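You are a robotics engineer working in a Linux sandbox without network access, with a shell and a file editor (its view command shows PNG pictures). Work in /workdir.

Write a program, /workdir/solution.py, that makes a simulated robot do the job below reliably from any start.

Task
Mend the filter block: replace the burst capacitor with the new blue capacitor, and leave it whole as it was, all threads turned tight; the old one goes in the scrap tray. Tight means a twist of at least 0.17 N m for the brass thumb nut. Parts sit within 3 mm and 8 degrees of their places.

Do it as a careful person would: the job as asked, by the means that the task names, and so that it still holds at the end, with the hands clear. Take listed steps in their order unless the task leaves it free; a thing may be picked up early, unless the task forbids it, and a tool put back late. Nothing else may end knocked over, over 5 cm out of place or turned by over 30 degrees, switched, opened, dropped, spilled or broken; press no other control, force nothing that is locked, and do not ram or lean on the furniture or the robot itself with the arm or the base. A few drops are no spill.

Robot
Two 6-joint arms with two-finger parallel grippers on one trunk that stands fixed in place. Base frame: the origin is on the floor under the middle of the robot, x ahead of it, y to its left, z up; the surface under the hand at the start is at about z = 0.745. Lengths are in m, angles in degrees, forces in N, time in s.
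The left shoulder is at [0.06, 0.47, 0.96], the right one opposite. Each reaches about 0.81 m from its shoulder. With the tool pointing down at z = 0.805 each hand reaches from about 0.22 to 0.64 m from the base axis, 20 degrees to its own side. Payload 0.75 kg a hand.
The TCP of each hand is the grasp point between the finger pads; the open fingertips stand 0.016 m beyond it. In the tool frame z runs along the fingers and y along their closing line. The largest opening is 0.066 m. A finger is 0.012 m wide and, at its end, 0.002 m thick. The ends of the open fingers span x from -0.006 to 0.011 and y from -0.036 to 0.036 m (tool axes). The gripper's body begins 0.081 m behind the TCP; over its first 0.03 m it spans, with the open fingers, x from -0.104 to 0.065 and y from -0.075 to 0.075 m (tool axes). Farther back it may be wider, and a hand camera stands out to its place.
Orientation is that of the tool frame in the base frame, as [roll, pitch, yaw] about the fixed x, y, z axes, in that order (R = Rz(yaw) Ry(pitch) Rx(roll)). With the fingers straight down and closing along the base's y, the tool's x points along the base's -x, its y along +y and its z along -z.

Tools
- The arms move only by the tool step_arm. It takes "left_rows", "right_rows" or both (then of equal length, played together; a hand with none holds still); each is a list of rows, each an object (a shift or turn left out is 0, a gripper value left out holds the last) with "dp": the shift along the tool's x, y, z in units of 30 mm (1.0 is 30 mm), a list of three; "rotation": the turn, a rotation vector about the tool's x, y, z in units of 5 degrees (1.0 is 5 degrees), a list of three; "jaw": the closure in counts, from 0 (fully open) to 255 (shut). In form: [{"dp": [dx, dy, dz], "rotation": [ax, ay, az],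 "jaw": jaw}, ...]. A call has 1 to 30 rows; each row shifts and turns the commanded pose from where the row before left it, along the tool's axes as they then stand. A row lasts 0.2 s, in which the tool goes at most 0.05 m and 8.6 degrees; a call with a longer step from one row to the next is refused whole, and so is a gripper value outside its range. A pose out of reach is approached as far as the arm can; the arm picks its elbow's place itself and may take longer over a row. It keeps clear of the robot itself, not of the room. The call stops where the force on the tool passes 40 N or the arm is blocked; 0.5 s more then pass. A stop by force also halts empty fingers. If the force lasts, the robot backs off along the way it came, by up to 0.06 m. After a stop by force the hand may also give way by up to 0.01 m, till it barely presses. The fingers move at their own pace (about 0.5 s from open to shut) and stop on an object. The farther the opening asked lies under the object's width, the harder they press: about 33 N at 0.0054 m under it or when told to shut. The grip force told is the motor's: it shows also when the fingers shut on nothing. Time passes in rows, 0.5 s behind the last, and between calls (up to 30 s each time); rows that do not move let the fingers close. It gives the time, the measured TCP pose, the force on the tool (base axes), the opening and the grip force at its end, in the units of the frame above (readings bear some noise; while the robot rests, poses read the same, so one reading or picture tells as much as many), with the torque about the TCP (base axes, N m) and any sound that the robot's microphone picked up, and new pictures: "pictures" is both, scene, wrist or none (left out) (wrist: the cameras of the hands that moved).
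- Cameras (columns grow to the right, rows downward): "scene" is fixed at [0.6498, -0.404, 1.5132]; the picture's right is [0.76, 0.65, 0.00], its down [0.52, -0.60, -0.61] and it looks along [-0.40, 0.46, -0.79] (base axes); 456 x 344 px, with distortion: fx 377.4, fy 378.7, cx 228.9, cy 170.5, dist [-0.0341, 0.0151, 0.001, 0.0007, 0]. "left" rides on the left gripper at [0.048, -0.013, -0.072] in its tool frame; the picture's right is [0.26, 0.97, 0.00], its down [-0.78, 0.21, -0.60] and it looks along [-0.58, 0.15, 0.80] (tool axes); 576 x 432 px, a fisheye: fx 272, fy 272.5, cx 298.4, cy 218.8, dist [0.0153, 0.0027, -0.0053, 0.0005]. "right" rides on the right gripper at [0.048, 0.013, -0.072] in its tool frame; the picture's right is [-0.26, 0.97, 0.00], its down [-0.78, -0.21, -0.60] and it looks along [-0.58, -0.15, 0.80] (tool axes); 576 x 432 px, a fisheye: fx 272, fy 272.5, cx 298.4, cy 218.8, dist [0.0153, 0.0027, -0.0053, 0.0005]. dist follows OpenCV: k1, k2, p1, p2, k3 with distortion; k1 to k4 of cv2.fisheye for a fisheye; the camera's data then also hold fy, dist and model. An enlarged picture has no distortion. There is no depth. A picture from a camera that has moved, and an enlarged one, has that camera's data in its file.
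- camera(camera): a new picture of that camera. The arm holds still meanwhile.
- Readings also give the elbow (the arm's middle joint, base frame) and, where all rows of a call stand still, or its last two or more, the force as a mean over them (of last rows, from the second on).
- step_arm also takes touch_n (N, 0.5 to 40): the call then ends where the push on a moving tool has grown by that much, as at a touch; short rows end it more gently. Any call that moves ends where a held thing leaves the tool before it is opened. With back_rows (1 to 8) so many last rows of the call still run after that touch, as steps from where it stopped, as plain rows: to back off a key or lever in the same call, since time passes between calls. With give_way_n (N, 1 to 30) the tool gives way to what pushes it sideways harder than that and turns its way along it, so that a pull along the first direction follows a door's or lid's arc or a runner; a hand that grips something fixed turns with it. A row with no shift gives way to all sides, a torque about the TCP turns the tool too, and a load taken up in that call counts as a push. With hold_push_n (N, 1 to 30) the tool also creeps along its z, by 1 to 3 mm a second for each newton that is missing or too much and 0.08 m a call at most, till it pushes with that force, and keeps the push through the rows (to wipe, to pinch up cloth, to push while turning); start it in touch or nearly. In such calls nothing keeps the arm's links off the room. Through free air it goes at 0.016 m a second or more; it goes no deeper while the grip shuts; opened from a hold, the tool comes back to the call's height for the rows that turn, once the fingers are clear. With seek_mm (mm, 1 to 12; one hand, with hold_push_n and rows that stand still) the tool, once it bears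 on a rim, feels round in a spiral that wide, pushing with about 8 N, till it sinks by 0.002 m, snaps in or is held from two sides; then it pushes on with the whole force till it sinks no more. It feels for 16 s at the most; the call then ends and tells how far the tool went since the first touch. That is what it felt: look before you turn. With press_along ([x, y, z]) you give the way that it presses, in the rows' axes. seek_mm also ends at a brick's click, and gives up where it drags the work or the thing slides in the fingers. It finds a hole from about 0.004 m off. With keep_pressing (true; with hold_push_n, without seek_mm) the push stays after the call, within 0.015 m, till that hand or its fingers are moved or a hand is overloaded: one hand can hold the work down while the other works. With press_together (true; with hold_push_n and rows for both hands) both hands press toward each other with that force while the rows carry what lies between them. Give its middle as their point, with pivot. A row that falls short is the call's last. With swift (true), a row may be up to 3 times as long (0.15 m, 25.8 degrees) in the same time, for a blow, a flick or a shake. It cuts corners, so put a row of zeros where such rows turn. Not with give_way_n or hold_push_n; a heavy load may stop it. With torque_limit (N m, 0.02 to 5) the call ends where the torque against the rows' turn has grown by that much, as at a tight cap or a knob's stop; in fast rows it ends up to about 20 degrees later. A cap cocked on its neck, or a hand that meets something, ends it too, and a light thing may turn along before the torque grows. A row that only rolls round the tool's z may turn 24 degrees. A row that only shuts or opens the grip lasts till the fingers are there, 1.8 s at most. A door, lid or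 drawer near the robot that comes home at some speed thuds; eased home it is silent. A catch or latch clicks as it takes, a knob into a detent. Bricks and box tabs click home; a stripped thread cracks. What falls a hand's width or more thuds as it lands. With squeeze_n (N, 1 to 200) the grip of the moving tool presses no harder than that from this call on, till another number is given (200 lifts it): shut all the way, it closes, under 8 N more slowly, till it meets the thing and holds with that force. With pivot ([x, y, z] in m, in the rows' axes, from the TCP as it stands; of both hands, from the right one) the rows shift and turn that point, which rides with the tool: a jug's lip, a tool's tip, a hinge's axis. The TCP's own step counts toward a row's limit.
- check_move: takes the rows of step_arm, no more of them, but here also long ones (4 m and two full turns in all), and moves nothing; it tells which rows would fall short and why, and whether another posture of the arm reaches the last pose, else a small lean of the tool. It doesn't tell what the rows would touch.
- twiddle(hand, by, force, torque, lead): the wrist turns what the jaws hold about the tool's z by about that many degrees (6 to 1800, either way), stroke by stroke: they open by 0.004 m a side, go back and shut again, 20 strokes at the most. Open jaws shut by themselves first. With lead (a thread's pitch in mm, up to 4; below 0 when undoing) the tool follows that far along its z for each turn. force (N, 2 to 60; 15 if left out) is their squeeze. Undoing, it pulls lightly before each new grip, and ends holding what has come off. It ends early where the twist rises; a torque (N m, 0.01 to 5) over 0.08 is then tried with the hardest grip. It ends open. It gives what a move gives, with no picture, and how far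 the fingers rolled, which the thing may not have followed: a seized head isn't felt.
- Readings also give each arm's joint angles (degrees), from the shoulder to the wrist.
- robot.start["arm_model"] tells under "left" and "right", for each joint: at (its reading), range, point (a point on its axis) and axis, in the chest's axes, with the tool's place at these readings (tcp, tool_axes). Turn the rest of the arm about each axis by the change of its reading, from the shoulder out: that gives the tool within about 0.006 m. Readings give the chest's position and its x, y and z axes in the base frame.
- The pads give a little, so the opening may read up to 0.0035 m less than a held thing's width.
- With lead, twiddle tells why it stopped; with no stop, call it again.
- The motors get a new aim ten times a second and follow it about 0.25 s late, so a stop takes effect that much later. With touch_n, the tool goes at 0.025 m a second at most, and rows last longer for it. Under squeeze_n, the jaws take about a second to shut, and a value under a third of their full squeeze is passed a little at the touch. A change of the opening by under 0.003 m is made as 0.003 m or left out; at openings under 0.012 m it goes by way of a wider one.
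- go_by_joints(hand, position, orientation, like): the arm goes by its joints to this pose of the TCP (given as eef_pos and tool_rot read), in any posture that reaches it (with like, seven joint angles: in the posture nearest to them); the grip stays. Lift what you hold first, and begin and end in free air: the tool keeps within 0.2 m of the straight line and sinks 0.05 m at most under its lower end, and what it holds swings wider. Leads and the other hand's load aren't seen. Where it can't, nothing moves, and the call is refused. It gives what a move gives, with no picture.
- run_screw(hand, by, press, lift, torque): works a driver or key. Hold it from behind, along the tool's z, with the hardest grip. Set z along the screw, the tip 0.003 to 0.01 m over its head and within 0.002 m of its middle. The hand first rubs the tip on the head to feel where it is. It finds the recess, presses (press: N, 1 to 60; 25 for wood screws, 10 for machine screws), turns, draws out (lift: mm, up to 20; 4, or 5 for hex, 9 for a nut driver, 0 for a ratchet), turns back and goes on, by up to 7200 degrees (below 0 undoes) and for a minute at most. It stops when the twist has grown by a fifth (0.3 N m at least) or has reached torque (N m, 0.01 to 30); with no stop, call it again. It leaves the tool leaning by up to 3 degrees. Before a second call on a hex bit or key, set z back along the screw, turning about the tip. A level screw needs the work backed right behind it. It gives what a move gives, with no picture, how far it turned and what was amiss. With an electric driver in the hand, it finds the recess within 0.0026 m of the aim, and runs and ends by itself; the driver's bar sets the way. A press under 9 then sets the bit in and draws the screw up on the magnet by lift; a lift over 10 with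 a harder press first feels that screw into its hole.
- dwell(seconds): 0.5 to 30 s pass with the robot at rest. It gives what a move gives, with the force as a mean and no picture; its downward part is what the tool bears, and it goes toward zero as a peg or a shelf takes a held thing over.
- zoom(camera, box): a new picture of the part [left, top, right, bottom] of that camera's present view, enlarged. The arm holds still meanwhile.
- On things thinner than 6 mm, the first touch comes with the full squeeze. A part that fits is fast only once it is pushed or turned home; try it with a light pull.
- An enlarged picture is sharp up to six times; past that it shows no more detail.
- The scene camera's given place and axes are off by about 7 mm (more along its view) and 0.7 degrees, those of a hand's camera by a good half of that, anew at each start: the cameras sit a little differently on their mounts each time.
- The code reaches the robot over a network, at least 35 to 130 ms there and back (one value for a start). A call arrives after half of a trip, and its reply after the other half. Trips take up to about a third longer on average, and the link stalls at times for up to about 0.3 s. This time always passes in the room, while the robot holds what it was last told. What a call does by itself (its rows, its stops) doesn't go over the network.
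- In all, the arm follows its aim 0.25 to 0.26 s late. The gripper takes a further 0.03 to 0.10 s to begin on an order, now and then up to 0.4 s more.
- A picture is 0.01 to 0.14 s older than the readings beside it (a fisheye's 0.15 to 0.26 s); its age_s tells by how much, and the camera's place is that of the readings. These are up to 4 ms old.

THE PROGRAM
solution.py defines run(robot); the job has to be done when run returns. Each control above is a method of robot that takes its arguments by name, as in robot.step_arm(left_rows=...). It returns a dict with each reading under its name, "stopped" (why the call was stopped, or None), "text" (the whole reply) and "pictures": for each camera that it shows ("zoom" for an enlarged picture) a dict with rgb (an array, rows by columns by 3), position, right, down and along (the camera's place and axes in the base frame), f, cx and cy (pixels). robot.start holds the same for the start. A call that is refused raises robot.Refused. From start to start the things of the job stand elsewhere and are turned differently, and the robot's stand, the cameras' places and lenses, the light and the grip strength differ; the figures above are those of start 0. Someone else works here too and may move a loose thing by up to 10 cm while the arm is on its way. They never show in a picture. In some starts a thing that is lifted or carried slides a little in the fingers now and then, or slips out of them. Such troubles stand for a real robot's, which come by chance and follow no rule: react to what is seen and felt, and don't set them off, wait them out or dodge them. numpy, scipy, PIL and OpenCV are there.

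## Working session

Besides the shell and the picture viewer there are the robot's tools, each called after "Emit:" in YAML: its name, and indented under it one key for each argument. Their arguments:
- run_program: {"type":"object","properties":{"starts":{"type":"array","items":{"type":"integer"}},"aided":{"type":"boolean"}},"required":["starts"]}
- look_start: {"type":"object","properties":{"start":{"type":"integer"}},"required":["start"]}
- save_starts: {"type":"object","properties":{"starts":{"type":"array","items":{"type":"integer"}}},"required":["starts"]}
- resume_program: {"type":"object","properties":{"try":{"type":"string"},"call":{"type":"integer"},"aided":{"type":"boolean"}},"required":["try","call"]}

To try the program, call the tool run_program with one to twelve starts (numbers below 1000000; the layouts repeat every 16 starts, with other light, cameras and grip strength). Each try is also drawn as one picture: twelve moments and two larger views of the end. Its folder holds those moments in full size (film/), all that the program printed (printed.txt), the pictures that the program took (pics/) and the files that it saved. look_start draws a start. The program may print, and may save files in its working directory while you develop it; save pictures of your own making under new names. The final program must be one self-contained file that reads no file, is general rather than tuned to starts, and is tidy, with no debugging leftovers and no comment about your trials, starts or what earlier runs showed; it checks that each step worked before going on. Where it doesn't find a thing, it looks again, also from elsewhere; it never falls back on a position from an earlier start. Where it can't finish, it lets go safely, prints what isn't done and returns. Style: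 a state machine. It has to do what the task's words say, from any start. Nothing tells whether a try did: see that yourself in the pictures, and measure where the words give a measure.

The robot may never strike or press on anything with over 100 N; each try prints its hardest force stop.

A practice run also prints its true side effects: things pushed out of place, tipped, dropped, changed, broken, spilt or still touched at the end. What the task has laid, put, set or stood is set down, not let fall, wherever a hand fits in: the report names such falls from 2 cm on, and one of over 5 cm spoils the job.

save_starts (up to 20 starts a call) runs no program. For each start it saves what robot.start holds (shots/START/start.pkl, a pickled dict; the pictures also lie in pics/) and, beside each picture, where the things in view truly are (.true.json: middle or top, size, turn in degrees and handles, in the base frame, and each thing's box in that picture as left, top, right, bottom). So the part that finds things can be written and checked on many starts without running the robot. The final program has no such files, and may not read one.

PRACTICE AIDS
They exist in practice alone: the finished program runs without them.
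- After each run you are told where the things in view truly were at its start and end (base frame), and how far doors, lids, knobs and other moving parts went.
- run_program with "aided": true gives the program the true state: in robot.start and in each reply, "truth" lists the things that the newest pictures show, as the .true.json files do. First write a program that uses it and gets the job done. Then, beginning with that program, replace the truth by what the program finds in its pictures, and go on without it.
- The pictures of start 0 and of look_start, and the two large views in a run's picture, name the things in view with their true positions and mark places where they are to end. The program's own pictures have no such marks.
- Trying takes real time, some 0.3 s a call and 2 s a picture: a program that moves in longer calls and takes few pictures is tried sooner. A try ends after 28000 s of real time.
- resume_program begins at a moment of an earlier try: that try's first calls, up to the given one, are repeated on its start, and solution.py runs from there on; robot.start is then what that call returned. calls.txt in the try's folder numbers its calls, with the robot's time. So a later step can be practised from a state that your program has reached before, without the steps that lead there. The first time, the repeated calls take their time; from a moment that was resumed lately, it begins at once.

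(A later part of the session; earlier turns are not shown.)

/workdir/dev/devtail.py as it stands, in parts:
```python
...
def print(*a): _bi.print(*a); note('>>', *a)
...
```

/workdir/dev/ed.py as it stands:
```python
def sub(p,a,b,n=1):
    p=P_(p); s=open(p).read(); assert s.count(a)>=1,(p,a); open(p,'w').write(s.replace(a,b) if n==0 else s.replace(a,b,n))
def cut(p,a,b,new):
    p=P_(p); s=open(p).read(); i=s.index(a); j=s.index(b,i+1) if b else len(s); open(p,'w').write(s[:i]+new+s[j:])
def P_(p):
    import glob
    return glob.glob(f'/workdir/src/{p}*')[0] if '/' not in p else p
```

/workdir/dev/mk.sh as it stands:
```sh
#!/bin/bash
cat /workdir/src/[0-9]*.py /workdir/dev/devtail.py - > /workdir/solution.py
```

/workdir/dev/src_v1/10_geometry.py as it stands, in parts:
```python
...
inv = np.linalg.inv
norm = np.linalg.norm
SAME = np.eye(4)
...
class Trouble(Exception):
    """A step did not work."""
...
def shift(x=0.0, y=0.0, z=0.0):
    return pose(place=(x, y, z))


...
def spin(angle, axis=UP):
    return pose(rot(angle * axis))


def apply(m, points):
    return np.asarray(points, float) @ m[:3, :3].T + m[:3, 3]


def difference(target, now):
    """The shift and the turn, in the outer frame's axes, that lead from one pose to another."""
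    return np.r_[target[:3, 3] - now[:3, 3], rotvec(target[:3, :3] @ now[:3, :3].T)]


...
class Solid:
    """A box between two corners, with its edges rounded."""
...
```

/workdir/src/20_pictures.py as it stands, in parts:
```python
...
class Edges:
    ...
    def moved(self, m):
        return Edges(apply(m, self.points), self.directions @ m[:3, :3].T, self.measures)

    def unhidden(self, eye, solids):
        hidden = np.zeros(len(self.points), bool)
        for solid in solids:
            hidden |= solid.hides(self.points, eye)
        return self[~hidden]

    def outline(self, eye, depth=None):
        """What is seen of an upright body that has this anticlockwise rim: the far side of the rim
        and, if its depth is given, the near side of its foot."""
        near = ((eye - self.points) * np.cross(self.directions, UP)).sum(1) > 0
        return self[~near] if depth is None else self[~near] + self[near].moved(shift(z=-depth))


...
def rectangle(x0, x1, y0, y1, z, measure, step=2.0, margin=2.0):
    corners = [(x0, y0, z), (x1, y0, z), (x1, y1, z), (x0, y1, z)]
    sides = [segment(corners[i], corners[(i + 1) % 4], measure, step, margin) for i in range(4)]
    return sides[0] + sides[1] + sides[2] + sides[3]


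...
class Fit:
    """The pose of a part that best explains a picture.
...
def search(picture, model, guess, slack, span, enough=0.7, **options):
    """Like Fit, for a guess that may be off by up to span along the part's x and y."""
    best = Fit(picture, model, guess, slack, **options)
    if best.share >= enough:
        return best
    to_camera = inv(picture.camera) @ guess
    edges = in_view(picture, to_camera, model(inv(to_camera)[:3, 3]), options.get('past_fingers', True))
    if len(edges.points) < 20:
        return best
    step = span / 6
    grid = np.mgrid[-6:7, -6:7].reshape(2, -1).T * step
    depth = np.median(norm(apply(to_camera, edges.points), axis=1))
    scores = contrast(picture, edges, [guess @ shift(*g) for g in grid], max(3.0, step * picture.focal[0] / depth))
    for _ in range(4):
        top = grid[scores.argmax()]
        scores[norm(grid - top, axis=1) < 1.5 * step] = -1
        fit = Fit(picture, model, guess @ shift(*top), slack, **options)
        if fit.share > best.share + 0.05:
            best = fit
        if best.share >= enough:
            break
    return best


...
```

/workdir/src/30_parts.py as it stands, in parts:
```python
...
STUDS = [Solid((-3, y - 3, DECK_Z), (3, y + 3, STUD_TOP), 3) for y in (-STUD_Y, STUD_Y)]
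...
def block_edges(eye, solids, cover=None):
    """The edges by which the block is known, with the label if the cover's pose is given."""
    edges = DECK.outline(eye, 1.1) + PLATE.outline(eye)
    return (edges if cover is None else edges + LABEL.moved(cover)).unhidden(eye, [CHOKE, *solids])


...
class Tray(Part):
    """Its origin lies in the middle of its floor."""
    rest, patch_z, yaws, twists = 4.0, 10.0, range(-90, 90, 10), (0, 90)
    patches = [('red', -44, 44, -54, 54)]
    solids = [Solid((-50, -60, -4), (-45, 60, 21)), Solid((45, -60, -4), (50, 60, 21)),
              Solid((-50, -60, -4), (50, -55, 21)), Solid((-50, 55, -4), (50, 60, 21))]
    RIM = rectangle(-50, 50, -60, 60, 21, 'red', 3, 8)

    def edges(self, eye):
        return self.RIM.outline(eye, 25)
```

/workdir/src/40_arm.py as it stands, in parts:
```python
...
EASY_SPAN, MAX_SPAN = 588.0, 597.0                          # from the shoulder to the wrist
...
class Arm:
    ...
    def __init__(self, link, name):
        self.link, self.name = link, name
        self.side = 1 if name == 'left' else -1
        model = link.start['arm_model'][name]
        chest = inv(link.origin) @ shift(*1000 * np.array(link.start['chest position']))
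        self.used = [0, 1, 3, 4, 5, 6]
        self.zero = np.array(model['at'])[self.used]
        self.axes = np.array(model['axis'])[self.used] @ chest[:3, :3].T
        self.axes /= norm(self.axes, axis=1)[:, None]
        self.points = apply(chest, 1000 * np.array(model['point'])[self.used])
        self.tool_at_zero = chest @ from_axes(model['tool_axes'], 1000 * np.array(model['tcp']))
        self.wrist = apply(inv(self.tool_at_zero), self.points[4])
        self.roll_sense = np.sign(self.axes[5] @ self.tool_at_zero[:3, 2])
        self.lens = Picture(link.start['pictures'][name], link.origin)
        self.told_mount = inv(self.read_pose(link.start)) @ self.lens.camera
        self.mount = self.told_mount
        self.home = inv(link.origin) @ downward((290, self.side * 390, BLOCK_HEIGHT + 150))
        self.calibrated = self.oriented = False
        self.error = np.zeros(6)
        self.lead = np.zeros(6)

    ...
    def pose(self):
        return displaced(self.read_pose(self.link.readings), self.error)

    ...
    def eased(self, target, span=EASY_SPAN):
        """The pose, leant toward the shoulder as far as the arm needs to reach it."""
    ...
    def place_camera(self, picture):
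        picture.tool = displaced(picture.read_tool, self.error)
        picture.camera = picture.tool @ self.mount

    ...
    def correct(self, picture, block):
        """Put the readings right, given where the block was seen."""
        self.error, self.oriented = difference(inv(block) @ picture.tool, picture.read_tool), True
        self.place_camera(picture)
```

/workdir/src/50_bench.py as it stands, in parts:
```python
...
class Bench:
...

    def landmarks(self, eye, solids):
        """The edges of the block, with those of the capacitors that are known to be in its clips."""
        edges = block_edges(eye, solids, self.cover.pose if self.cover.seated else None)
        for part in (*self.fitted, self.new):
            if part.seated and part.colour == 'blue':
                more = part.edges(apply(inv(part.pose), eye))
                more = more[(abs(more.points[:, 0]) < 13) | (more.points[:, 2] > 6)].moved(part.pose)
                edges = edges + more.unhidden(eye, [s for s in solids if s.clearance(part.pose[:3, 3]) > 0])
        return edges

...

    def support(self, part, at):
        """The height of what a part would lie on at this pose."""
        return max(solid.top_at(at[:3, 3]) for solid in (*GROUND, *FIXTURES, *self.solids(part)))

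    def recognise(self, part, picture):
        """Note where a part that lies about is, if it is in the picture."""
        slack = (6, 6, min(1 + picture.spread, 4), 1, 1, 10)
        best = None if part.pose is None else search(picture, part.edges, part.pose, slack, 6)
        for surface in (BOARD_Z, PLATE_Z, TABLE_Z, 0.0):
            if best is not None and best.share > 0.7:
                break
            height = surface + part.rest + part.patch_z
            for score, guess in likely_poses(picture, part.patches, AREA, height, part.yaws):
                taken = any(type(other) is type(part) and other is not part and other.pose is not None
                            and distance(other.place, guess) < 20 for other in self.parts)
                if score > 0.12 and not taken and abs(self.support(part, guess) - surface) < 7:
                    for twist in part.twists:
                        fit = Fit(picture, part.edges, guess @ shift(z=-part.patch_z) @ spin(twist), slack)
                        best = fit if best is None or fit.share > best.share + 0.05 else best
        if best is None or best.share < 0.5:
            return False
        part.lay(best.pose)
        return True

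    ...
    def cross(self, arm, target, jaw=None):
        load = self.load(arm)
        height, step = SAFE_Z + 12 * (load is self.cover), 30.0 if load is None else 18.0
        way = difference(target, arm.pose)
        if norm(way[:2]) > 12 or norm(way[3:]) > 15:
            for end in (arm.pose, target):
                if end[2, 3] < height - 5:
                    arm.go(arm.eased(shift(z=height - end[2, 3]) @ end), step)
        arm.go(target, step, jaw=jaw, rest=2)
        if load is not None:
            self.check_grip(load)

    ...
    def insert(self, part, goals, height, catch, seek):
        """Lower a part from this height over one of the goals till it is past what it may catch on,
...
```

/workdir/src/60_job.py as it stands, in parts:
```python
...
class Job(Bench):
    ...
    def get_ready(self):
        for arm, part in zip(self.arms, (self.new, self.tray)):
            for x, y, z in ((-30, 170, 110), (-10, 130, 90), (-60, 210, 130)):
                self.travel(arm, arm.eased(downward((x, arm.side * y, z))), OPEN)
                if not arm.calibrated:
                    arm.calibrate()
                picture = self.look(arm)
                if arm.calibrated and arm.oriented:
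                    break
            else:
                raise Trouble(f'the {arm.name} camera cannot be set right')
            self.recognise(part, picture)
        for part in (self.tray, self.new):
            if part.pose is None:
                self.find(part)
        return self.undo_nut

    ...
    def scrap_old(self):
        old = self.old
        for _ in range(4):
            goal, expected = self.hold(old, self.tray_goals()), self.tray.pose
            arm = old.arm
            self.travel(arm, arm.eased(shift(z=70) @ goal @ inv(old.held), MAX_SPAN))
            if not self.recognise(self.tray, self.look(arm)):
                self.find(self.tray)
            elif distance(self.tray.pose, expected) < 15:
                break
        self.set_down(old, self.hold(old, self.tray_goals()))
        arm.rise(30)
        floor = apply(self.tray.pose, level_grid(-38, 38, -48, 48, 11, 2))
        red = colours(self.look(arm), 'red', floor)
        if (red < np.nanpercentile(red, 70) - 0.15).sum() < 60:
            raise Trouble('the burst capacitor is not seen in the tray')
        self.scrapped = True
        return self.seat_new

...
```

View /tmp/m.png

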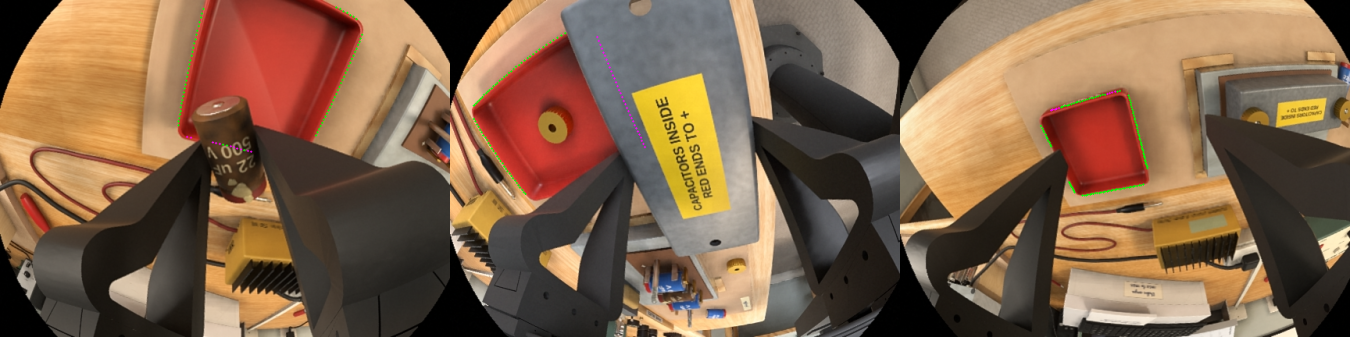

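```bash
cd /workdir; python3 - <<'E'
exec(open('/workdir/dev/ed.py').read())
cut('30',"    solids = [Solid((-50, -60, -4), (-45, 60, 21))",None,'''    solids = [Solid((-50, -60, -4), (-45, 60, 21)), Solid((45, -60, -4), (50, 60, 21)),
              Solid((-50, -60, -4), (50, -55, 21)), Solid((-50, 55, -4), (50, 60, 21)), Solid((-50, -60, -4), (50, 60, 0))]
    RIM = rectangle(-49, 49, -58, 58, 21.5, 'red', 3, 8)

    def edges(self, eye):
        return self.RIM.outline(eye, 21.5)


''')
cut('50','    def landmarks(self','    def support(','''    def landmarks(self):
        """The model of the block, with the capacitors that are known to be in its clips."""
        solids, cover = self.solids() + STUDS, self.cover.pose if self.cover.seated else None
        fitted = [(part.pose, self.model(part, part.pose)) for part in (*self.fitted, self.new)
                  if part.seated and part.colour == 'blue' and cover is None]

        def edges(eye):
            found = block_edges(eye, solids, cover)
            for at, model in fitted:
                more = model(apply(inv(at), eye))
                found = found + more[(abs(more.points[:, 0]) < 13) | (more.points[:, 2] > 6)].moved(at)
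            return found
        return edges

    def model(self, part, at):
        """The edges of a part at about this pose, less those behind other parts."""
        solids = [solid.moved(inv(at)) for other in self.parts for solid in other.solids
                  if other is not part and other is not self.tray and other.pose is not None
                  for solid in [solid.moved(other.place)]]
        return lambda eye: part.edges(eye).unhidden(eye, solids)

    def look(self, arm, needed=False):
        """Take a picture and, if the block is in it, put the arm's readings right by it."""
        picture, known = arm.picture(), bool(arm.sightings)
        for slack in [(4, 4, 3, 0.6, 0.6, 1)] * known + [(15, 15, 10, 4, 4, 4)] * (needed or not known):
            fit = search(picture, self.landmarks(), SAME, slack, 2.5 * slack[0], pivot=picture.tool[:3, 3])
            picture.spread = fit.spread[:3].max() if fit.share > 0.6 else math.inf
            if picture.spread < 4:
                arm.correct(picture, fit.pose)
                return picture
        if needed:
            raise Trouble(f'the {arm.name} camera cannot make out the block')
        return picture

''')
sub('50','''        solids = [solid.moved(inv(at)) for other in self.parts for solid in other.solids
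                  if other is not part and other is not self.tray and other.pose is not None
                  for solid in [solid.moved(other.place)]]
''','''        solids = [solid.moved(inv(at)) for solid in self.solids(part)]
''')
sub('50',"search(picture, part.edges, part.pose, slack, 6)","search(picture, self.model(part, part.pose), part.pose, slack, 6)")
sub('50','''                        fit = Fit(picture, part.edges, guess @ shift(z=-part.patch_z) @ spin(twist), slack)
''','''                        at = guess @ shift(z=-part.patch_z) @ spin(twist)
                        fit = search(picture, self.model(part, at), at, slack, 10)
''')
sub('50',"best.share < 0.5:","best.share < 0.58:")
sub('50','''        way = difference(target, arm.pose)
        if norm(way[:2]) > 12''','''        arm.recall(target)
        way = difference(target, arm.pose)
        if norm(way[:2]) > 12''')
sub('40',"        self.calibrated = self.oriented = False\n","        self.calibrated, self.sightings = False, []\n")
cut('40',"        self.error, self.oriented = difference(",None,'''        self.error = difference(inv(block) @ picture.tool, picture.read_tool)
        self.place_camera(picture)
        self.sightings.insert(0, (picture.tool, picture.spread, self.error))

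    def recall(self, target):
        """The readings' error changes with the posture: take up the one that was best seen near a pose."""
        def doubt(sighting):
            return norm(difference(target, sighting[0]) * [1, 1, 1, 0.6, 0.6, 0.6]) + 50 * sighting[1]
        if self.sightings:
            self.error = min(self.sightings, key=doubt)[2]


''')
sub('60',"arm.calibrated and arm.oriented","arm.calibrated and arm.sightings")
sub('60',"arm.eased(shift(z=70) @ goal @ inv(old.held), MAX_SPAN)","arm.eased(shift(z=95) @ goal @ inv(old.held), MAX_SPAN)")
sub('60',"        for _ in range(4):\n            goal, expected","        for _ in range(2):\n            goal, expected")
E
cat > dev/sum.py <<'E'
import sys,re,glob
for d in [d for a in sys.argv[1:] if a[0]!='-' for d in sorted(glob.glob(f'/workdir/runs/{a}*'),key=lambda s:(len(s),s))]:
    T=open(d+'/trace.txt').read().split('\n'); t=0; out=[]; ev=[]; last=''; fm=(0,'')
    for l in T:
        l=re.sub(' +',' ',l.replace('np.float64','')).replace('[ ','[')
        m=re.match(r' #(\d+) t=(\d+) (\w) (\S+) ',l)
        if m:
            t=int(m[2]); F=eval(re.search(r'F=(\[.*?\])',l)[1]); f=sum(v*v for v in F)**.5
            if f>13 and 'press' not in l and 'seat_new' not in l: ev.append(f'F{f:.0f}@{m[1]}:{m[4].split("/")[1]}')
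            if 'seek_' in l: ev.append(f'seek@{m[1]}({t-tp}s)')
            if 'stopped' in l and 'touch' not in l and 'torqu' not in l and 'seek' not in l: ev.append(f'STOP@{m[1]}')
            if re.search(r'thud|crack|clat|click',l): ev.append(f'SND@{m[1]}:{l.split()[-1]}')
            tp=t
        elif l.startswith('=='): w=l.split(); out.append(f'{"".join(x[0] for x in w[1].split("_"))}{w[-1]}')
        elif l.startswith('>>'): ev.append(f'\n   !! t={t} '+l[3:]+'\n  ')
        elif 'Error' in l or 'Trouble' in l: ev.append('\n   EXC '+l)
        elif 'recognise' in l and 'False' in l: ev.append('lost:'+l.split(' False')[0].split()[-1])
        elif 'regard' in l and 'False' in l: ev.append('unseen:'+l.split()[1])
        elif l.startswith('real'): last=f'real {float(l.split()[1]):.0f} cpu {float(l.split()[3]):.0f}'
    print(d[14:],f't={t}',last,' '.join(out)); print('  ',' '.join(ev))
E
python3 dev/sum.py 029_start1 029_start7; grep -h "regard.*\(cover\|new cap\)" runs/029_start[147]/trace.txt | sed 's/  */ /g; s/held.*place//' | cut -c1-130; dev/mk.sh </dev/null
```

```text
029_start1 t=516 real 860 cpu 35 gr0 un11 pa54 un63 pa102 pa112 i131 so134 sn156 sc181 sc210 sc237 sc269
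   seek@202(19s) 
   !! t=372 seat_cover: the left camera cannot make out the block
   seek@229(8s) 
   !! t=413 seat_cover: the left camera cannot make out the block
   seek@261(6s) 
   !! t=455 seat_cover: the left camera cannot make out the block
   seek@290(19s) 
   !! t=509 seat_cover: the left camera cannot make out the block
  
029_start7 t=543 real 867 cpu 41 gr0 un10 pa50 un59 pa98 pa107 i131 so135 sn156 sc192 sc224 sc254 sc282
   lost:tray unseen:#55 lost:capacitor seek@187(5s) seek@215(4s) 
   !! t=404 seat_cover: the left camera cannot make out the block
   
   !! t=451 seat_cover: the right camera cannot make out the block
   seek@274(13s) 
   !! t=500 seat_cover: the right camera cannot make out the block
   
   !! t=536 seat_cover: the right camera cannot make out the block
  
 regard #127 cover True share 0.96 of 1  [-48.37 220.48 0.09] <grey fi [-49, 219, -19] -90.0 1>
 regard #171 new capacitor True share 0.80 of 1  [ 2.83 -1.48 11.15] <blue ca [3, -1, 11] -90.0 8>
 regard #175 new capacitor True share 0.87 of 1  [ 0.28 0.44 -0.01] <blue ca [0, 1, -1] -90.0 8>
 regard #177 new capacitor True share 0.55 of 5  [ 0.61 0.43 -20.58] <blue ca [0, 1, -21] -90.0 8>
 regard #195 cover True share 0.96 of 1  [ 3.35 -4.31 33.22] <grey fi [3, -4, 15] -90.0 1>
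 regard #200 cover True share 0.96 of 1  [ 0.73 -0.17 23.67] <grey fi [0, 0, 6] -90.0 0>
 regard #203 cover True share 0.96 of 1  [ 1.96 0.66 -0.48] <grey fi [0, 1, -18] -91.0 0>
 regard #221 cover True share 0.96 of 1  [ 1.18 0.74 33.29] <grey fi [0, 1, 16] -90.0 1>
 regard #227 cover True share 0.96 of 1  [-0.12 0.12 23.15] <grey fi [-1, 1, 6] -90.0 0>
 regard #230 cover True share 0.96 of 1  [ 1.71 0.18 -0.22] <grey fi [0, 0, -18] -90.0 0>
 regard #248 cover True share 0.96 of 1  [ 0.25 -1.21 32.2 ] <grey fi [-1, -1, 15] -90.0 0>
 regard #255 cover True share 0.96 of 1  [-0.03 -1.33 24.75] <grey fi [-1, -1, 7] -90.0 1>
 regard #259 cover True share 0.96 of 1  [ 0.14 0.28 25.11] <grey fi [-2, 1, 7] -90.0 0>
 regard #262 cover True share 0.96 of 1  [ 2.61 -1.11 -0.06] <grey fi [0, -1, -18] -90.0 0>
 regard #283 cover True share 0.96 of 1  [-0.8 0.3 30.78] <grey fi [-2, 0, 13] -90.0 0>
 regard #288 cover True share 0.96 of 1  [ 0.75 -0.33 24.01] <grey fi [-1, 0, 6] -90.0 1>
 regard #291 cover True share 0.96 of 1  [ 2.77 -1.47 -0.42] <grey fi [1, -1, -18] -90.0 1>
 regard #132 cover True share 0.96 of 1  [ -71.58 -201.48 0.33] <grey fi [-72, -199, -18] -91.0 1>
 regard #184 new capacitor True share 0.50 of 5  [-1. -1.76 8.36] <blue ca [-2, -2, 8] -91.0 22>
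 regard #189 new capacitor True share 0.63 of 1  [-0.39 -0.23 -1.69] <blue ca [-1, 0, -2] -90.0 20>
 regard #191 new capacitor True share 0.42 of 5  [ 1.23 -0.41 -20.87] <blue ca [1, 0, -21] -90.0 20>
 regard #213 cover True share 0.96 of 1  [ 2.59 4.07 29.57] <grey fi [3, 3, 11] -88.0 1>
 regard #218 cover True share 0.96 of 1  [-0.79 -1.6 23.02] <grey fi [0, -2, 5] -90.0 0>
 regard #223 cover True share 0.96 of 1  [ 0.55 -0.18 23.76] <grey fi [1, -1, 6] -90.0 1>
 regard #226 cover True share 0.96 of 1  [-0.22 0.8 -0.08] <grey fi [0, 0, -18] -90.0 0>
 regard #246 cover True share 0.96 of 1  [ 1.39 -0.27 32.45] <grey fi [2, -2, 14] -90.0 0>
 regard #249 cover True share 0.96 of 1  [ 0.03 -0.67 25.97] <grey fi [1, -2, 7] -90.0 1>
 regard #252 cover True share 0.93 of 1  [-1.16 0.11 0.74] <grey fi [0, -1, -18] -90.0 0>
 regard #273 cover True share 0.96 of 1  [-0.31 1.39 31. ] <grey fi [0, 0, 12] -89.0 1>
 regard #276 cover True share 0.96 of 1  [ 0.1 0.52 24.49] <grey fi [1, -1, 6] -90.0 1>
 regard #279 cover True share 0.96 of 1  [ 3.53 7.78 18.52] <grey fi [4, 6, 0] -90.0 0>
 regard #283 cover True share 0.96 of 1  [ 3.63 -5.23 24.68] <grey fi [4, -6, 6] -90.0 1>
 regard #288 cover True share 0.96 of 1  [-0.36 0.07 24.59] <grey fi [0, -1, 6] -90.0 1>
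 regard #291 cover True share 0.96 of 1  [0.56 2.1 0.39] <grey fi [1, 1, -18] -90.0 1>
 regard #312 cover True share 0.96 of 1  [ 0.03 1.52 34.93] <grey fi [1, 1, 17] -90.0 1>
 regard #319 cover True share 0.96 of 1  [ 1.7 1.16 25.05] <grey fi [2, 1, 6] -90.0 2>
 regard #322 cover True share 0.96 of 1  [ 0.46 -0. 22.46] <grey fi [1, 0, 4] -90.0 1>
 regard #325 cover True share 0.90 of 1  [ 0.42 -0.38 0.76] <grey fi [1, -1, -18] -90.0 0>
 regard #126 cover True share 0.96 of 2  [ 34.7 245.43 5.13] <grey fi [32, 250, -17] -1.0 2>
 regard #181 new capacitor True share 0.57 of 1  [-1.79 -1.08 4.53] <blue ca [-3, 1, 5] -89.0 4>
 regard #185 new capacitor True share 0.78 of 1  [0.08 0.46 1.86] <blue ca [-1, 2, 1] -90.0 4>
 regard #188 new capacitor True share 0.46 of 5  [ 0.65 -0.75 -20.8 ] <blue ca [0, 0, -21] -90.0 5>
 regard #209 cover True share 0.96 of 1  [ 4.2 -2.35 31.38] <grey fi [3, -2, 13] -89.0 1>
 regard #213 cover True share 0.96 of 1  [-0.16 0.5 22.32] <grey fi [-1, 1, 4] -90.0 1>
 regard #216 cover True share 0.96 of 1  [ 1.43 -1.58 0.73] <grey fi [0, -1, -18] -90.0 1>
 regard #240 cover True share 0.96 of 1  [-1.69 1.73 32.75] <grey fi [-2, 2, 15] -90.0 1>
 regard #245 cover True share 0.97 of 1  [ 0.3 0.36 23.28] <grey fi [0, 1, 5] -90.0 0>
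 regard #247 cover True share 0.90 of 1  [-0.58 -0.03 0.18] <grey fi [-1, 0, -18] -90.0 0>
 regard #269 cover True share 0.96 of 1  [-0.66 1.37 32.88] <grey fi [-1, 2, 15] -90.0 1>
 regard #272 cover True share 0.96 of 1  [ 0.37 0.07 26.23] <grey fi [1, 1, 8] -90.0 1>
 regard #275 cover True share 0.96 of 1  [0.46 0.58 0.21] <grey fi [1, 1, -18] -90.0 0>
 regard #295 cover True share 0.97 of 1  [-0.06 2.05 33.86] <grey fi [0, 3, 16] -90.0 1>
 regard #299 cover True share 0.97 of 1  [-0.01 -0.92 21.45] <grey fi [0, -1, 4] -90.0 1>
 regard #301 cover True share 0.88 of 1  [ 0.39 -0.56 0.74] <grey fi [1, 0, -17] -90.0 1>
```

Emit:
run_program:
  starts: [0,3,9,12]
  aided: true

```text
start 0: the program ran to its end; ended at 761 s after 422 calls; force stops 0; side effects: none; picture: runs/030_start0/film.png
truly, at the start (base frame, m): grey filter cover middle [0.375, 0.03, 0.8], turned -90.0 degrees; blue capacitor middle [0.472, 0.245, 0.768], turned 171.0 degrees; brass thumb nut middle [0.375, 0.094, 0.823], turned -90.0 degrees; brass thumb nut middle [0.375, -0.034, 0.823], turned -90.0 degrees; scrap tray top [0.398, -0.195, 0.761], turned -90.0 degrees; scrap tray middle [0.398, -0.195, 0.769], turned -90.0 degrees; filter block middle [0.403, 0.03, 0.793], turned -90.0 degrees; filter board middle [0.388, 0.03, 0.761], turned -90.0 degrees; speaker plug middle [0.528, -0.17, 0.752], turned -177.0 degrees; dummy load middle [0.608, -0.09, 0.781], turned -90.0 degrees; speaker lead middle [0.574, -0.315, 0.748]; spare preamp valve middle [0.585, 0.245, 0.798], turned -90.0 degrees; spare rectifier valve middle [0.58, 0.36, 0.815], turned -90.0 degrees; amplifier plug middle [0.705, 0.022, 0.793], turned -90.0 degrees; valve rack middle [0.565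, 0.3, 0.756], turned -90.0 degrees; spare power valve middle [0.58, 0.42, 0.817], turned -90.0 degrees
truly, at the end (base frame, m): grey filter cover middle [0.375, 0.029, 0.8], turned -90.0 degrees; brass thumb nut middle [0.375, 0.094, 0.823], turned 126.0 degrees; brass thumb nut middle [0.374, -0.034, 0.823], turned 149.0 degrees; burst capacitor middle [0.419, -0.208, 0.772], turned -59.0 degrees; scrap tray top [0.398, -0.195, 0.761], turned -90.0 degrees; scrap tray middle [0.398, -0.195, 0.769], turned -90.0 degrees; spare rectifier valve middle [0.58, 0.36, 0.815], turned -90.0 degrees; spare power valve middle [0.58, 0.42, 0.817], turned -90.0 degrees; valve rack middle [0.565, 0.3, 0.756], turned -90.0 degrees; spare preamp valve middle [0.585, 0.245, 0.798], turned -90.0 degrees; speaker lead middle [0.574, -0.315, 0.748]; speaker plug middle [0.528, -0.17, 0.752], turned -177.0 degrees; glass beaker middle [0.63, 0.505, 0.8], turned -90.0 degrees; filter block middle [0.403, 0.029, 0.793], turned -90.0 degrees; filter board middle [0.388, 0.03, 0.761], turned -90.0 degrees; amplifier cord middle [0.661, -0.328, 0.768]
truly, parts that move: test button slides from 0 (shut) to 2 (open) mm: -0 at the start, -0 to -0 on the way, -0 at the end; valve type knob turns from -50 (shut) to 100 (open) degrees: -0 at the start, -0 to -0 on the way, -0 at the end; bench outlet switch turns from -12 (shut) to 12 (open) degrees: -12 at the start, -12 to -12 on the way, -12 at the end
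seat_nut: the left hand was stopped: stopped in row 5 (left hand): the held thing left the tool; the commanded pose is now the measured one
seat_nut: the right hand was stopped: stopped in row 5 (right hand): the held thing left the tool; the commanded pose is now the measured one

start 3: the program ran to its end; ended at 677 s after 387 calls; force stops 0; side effects: none; picture: runs/030_start3/film.png
truly, at the start (base frame, m): grey filter cover middle [0.425, 0.08, 0.8], turned -90.0 degrees; blue capacitor middle [0.344, 0.152, 0.768], turned -86.0 degrees; brass thumb nut middle [0.425, 0.144, 0.823], turned -90.0 degrees; brass thumb nut middle [0.425, 0.016, 0.823], turned -90.0 degrees; scrap tray top [0.448, -0.145, 0.761], turned -90.0 degrees; scrap tray middle [0.448, -0.145, 0.769], turned -90.0 degrees; filter block middle [0.453, 0.08, 0.793], turned -90.0 degrees; filter board middle [0.438, 0.08, 0.761], turned -90.0 degrees; spare preamp valve middle [0.635, 0.295, 0.798], turned -90.0 degrees; speaker plug middle [0.578, -0.12, 0.752], turned -177.0 degrees; spare rectifier valve middle [0.63, 0.41, 0.815], turned -90.0 degrees; valve rack middle [0.615, 0.35, 0.756], turned -90.0 degrees; spare power valve middle [0.63, 0.47, 0.817], turned -90.0 degrees; dummy load middle [0.658, -0.04, 0.781], turned -90.0 degrees; test button middle [0.767, 0.255, 0.822], slid to -0.0 (shut 0.0, open 0.002); valve type knob middle [0.761, 0.37, 0.829], turned to -0.0 degrees (shut -50.0, open 100.0)
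truly, at the end (base frame, m): grey filter cover middle [0.424, 0.078, 0.8], turned -90.0 degrees; brass thumb nut middle [0.424, 0.143, 0.823], turned 155.0 degrees; brass thumb nut middle [0.424, 0.015, 0.823], turned 121.0 degrees; burst capacitor middle [0.469, -0.162, 0.772], turned 120.0 degrees; scrap tray top [0.448, -0.146, 0.761], turned -90.0 degrees; scrap tray middle [0.448, -0.146, 0.769], turned -90.0 degrees; spare rectifier valve middle [0.63, 0.41, 0.815], turned -90.0 degrees; spare power valve middle [0.63, 0.47, 0.817], turned -90.0 degrees; valve rack middle [0.615, 0.35, 0.756], turned -90.0 degrees; spare preamp valve middle [0.635, 0.295, 0.798], turned -90.0 degrees; filter block middle [0.452, 0.079, 0.793], turned -90.0 degrees; filter board middle [0.437, 0.079, 0.761], turned -90.0 degrees; speaker lead middle [0.624, -0.265, 0.748]; speaker plug middle [0.578, -0.12, 0.752], turned -177.0 degrees
truly, parts that move: test button slides from 0 (shut) to 2 (open) mm: -0 at the start, -0 to -0 on the way, -0 at the end; valve type knob turns from -50 (shut) to 100 (open) degrees: -0 at the start, -0 to -0 on the way, -0 at the end; bench outlet switch turns from -12 (shut) to 12 (open) degrees: -12 at the start, -12 to -12 on the way, -12 at the end

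start 9: the program ran to its end; ended at 675 s after 392 calls; force stops 0; side effects: none; picture: runs/030_start9/film.png
truly, at the start (base frame, m): grey filter cover middle [0.425, 0.18, 0.8], turned -90.0 degrees; blue capacitor middle [0.344, 0.121, 0.768], turned -176.0 degrees; brass thumb nut middle [0.425, 0.244, 0.823], turned -90.0 degrees; brass thumb nut middle [0.425, 0.116, 0.823], turned -90.0 degrees; scrap tray top [0.448, -0.045, 0.761], turned -90.0 degrees; scrap tray middle [0.448, -0.045, 0.769], turned -90.0 degrees; filter block middle [0.453, 0.18, 0.793], turned -90.0 degrees; filter board middle [0.438, 0.18, 0.761], turned -90.0 degrees; speaker plug middle [0.578, -0.02, 0.752], turned -177.0 degrees; dummy load middle [0.658, 0.06, 0.781], turned -90.0 degrees; speaker lead middle [0.624, -0.165, 0.748]; spare preamp valve middle [0.635, 0.395, 0.798], turned -90.0 degrees; amplifier cord middle [0.711, -0.178, 0.768]
truly, at the end (base frame, m): grey filter cover middle [0.425, 0.18, 0.8], turned -90.0 degrees; brass thumb nut middle [0.424, 0.245, 0.823], turned 155.0 degrees; brass thumb nut middle [0.424, 0.117, 0.823], turned 121.0 degrees; burst capacitor middle [0.421, -0.027, 0.772], turned -150.0 degrees; scrap tray top [0.448, -0.045, 0.761], turned -90.0 degrees; filter block middle [0.452, 0.181, 0.793], turned -90.0 degrees; filter board middle [0.438, 0.18, 0.761], turned -90.0 degrees; blackened fuse middle [0.587, 0.365, 0.779], turned -90.0 degrees; spare preamp valve middle [0.635, 0.395, 0.798], turned -90.0 degrees; spare rectifier valve middle [0.63, 0.51, 0.815], turned -90.0 degrees; valve rack middle [0.615, 0.45, 0.756], turned -90.0 degrees; rectifier retainer middle [0.673, -0.488, 0.857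], turned to -0.0 degrees (shut 0.0, open 14.0); fuse cap middle [0.644, -0.6, 0.896], turned -91.0 degrees; scrap tray middle [0.448, -0.045, 0.769], turned -90.0 degrees; left power valve retainer middle [0.672, -0.554, 0.857], turned to -0.0 degrees (shut 0.0, open 14.0); rectifier valve middle [0.687, -0.497, 0.833], turned -91.0 degrees
truly, parts that move: test button slides from 0 (shut) to 2 (open) mm: -0 at the start, -0 to -0 on the way, -0 at the end; valve type knob turns from -50 (shut) to 100 (open) degrees: -0 at the start, -0 to -0 on the way, -0 at the end; bench outlet switch turns from -12 (shut) to 12 (open) degrees: -12 at the start, -12 to -12 on the way, -12 at the end; rectifier retainer turns from 0 (shut) to 14 (open) degrees: -0 at the start, -0 to -0 on the way, -0 at the end; left power valve retainer turns from 0 (shut) to 14 (open) degrees: -0 at the start, -0 to -0 on the way, -0 at the end
seat_nut: the right nut does not stay in sight

start 12: the program ran to its end; ended at 674 s after 377 calls; force stops 0; side effects: none; picture: runs/030_start12/film.png
truly, at the start (base frame, m): grey filter cover middle [0.375, -0.02, 0.8], turned -90.0 degrees; blue capacitor middle [0.339, 0.173, 0.768], turned 1.0 degrees; brass thumb nut middle [0.375, 0.044, 0.823], turned -90.0 degrees; brass thumb nut middle [0.375, -0.084, 0.823], turned -90.0 degrees; scrap tray top [0.398, -0.245, 0.761], turned -90.0 degrees; filter block middle [0.403, -0.02, 0.793], turned -90.0 degrees; spare preamp valve middle [0.585, 0.195, 0.798], turned -90.0 degrees; filter board middle [0.388, -0.02, 0.761], turned -90.0 degrees; scrap tray middle [0.398, -0.245, 0.769], turned -90.0 degrees; spare rectifier valve middle [0.58, 0.31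, 0.815], turned -90.0 degrees; valve rack middle [0.565, 0.25, 0.756], turned -90.0 degrees; speaker plug middle [0.528, -0.22, 0.752], turned -177.0 degrees; test button middle [0.717, 0.155, 0.822], slid to -0.0 (shut 0.0, open 0.002); dummy load middle [0.608, -0.14, 0.781], turned -90.0 degrees; valve type knob middle [0.711, 0.27, 0.829], turned to -0.0 degrees (shut -50.0, open 100.0); bench outlet switch middle [0.709, 0.05, 0.784], turned to -12.0 degrees (shut -12.0, open 12.0)
truly, at the end (base frame, m): grey filter cover middle [0.375, -0.022, 0.8], turned -90.0 degrees; brass thumb nut middle [0.374, 0.043, 0.823], turned 161.0 degrees; brass thumb nut middle [0.374, -0.085, 0.823], turned 142.0 degrees; burst capacitor middle [0.419, -0.261, 0.772], turned -60.0 degrees; scrap tray top [0.398, -0.245, 0.761], turned -90.0 degrees; scrap tray middle [0.398, -0.245, 0.769], turned -90.0 degrees; spare power valve middle [0.58, 0.37, 0.817], turned -90.0 degrees; spare rectifier valve middle [0.58, 0.31, 0.815], turned -90.0 degrees; speaker plug middle [0.528, -0.22, 0.752], turned -177.0 degrees; speaker lead middle [0.574, -0.365, 0.748]; valve rack middle [0.565, 0.25, 0.756], turned -90.0 degrees; glass beaker middle [0.63, 0.455, 0.8], turned -90.0 degrees; spare preamp valve middle [0.585, 0.195, 0.798], turned -90.0 degrees; filter block middle [0.402, -0.021, 0.793], turned -90.0 degrees; amplifier cord middle [0.661, -0.378, 0.768]; paint brush middle [0.57, 0.64, 0.753], turned -82.0 degrees
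truly, parts that move: test button slides from 0 (shut) to 2 (open) mm: -0 at the start, -0 to -0 on the way, -0 at the end; valve type knob turns from -50 (shut) to 100 (open) degrees: -0 at the start, -0 to -0 on the way, -0 at the end; bench outlet switch turns from -12 (shut) to 12 (open) degrees: -12 at the start, -12 to -12 on the way, -12 at the end; valve tester switch turns from -12 (shut) to 12 (open) degrees: -12 at the start, -12 to -12 on the way, -12 at the end
```

```bash
cd /workdir; python3 dev/sum.py 030
```

```text
030_start0 t=761 real 1177 cpu 38 gr0 un8 pa49 un58 pa102 pa111 i133 so136 sn161 sc191 sn223 sn236 tn271 sn319 sn336 tn370
   seek@216(13s) STOP@233 
   !! t=420 seat_nut: the left hand was stopped: stopped in row 5 (left hand): the held thing left the tool; the commanded pose is now the measured one
   seek@268(18s) STOP@333 
   !! t=600 seat_nut: the right hand was stopped: stopped in row 5 (right hand): the held thing left the tool; the commanded pose is now the measured one
   seek@367(19s)
030_start3 t=677 real 1074 cpu 38 gr0 un8 pa48 un57 pa104 pa113 i131 so134 sn162 sc194 sn224 tn248 sn295 tn333
   F20@149:lift seek@217(6s) seek@330(8s)
030_start9 t=675 real 1029 cpu 36 gr0 un8 pa51 un61 pa102 pa111 i132 so135 sn157 sc185 sn218 tn244 sn290 sn312 tn336
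   seek@180(4s) seek@211(3s) seek@241(10s) 
   !! t=534 seat_nut: the right nut does not stay in sight
  
030_start12 t=674 real 1045 cpu 41 gr0 un10 pa47 un56 pa102 pa110 i132 so136 sn158 sc192 sn222 tn245 sn296 tn324
   unseen:#52 seek@215(4s)
```

```bash
cd /workdir; ls; wc -l src/*; cat dev/mk.sh
```

```text
dev
pics
runs
shots
solution.py
src
start0
  125 src/10_geometry.py
  297 src/20_pictures.py
  195 src/30_parts.py
  282 src/40_arm.py
  320 src/50_bench.py
  239 src/60_job.py
 1458 total
#!/bin/bash
cat /workdir/src/[0-9]*.py /workdir/dev/devtail.py - > /workdir/solution.py
```

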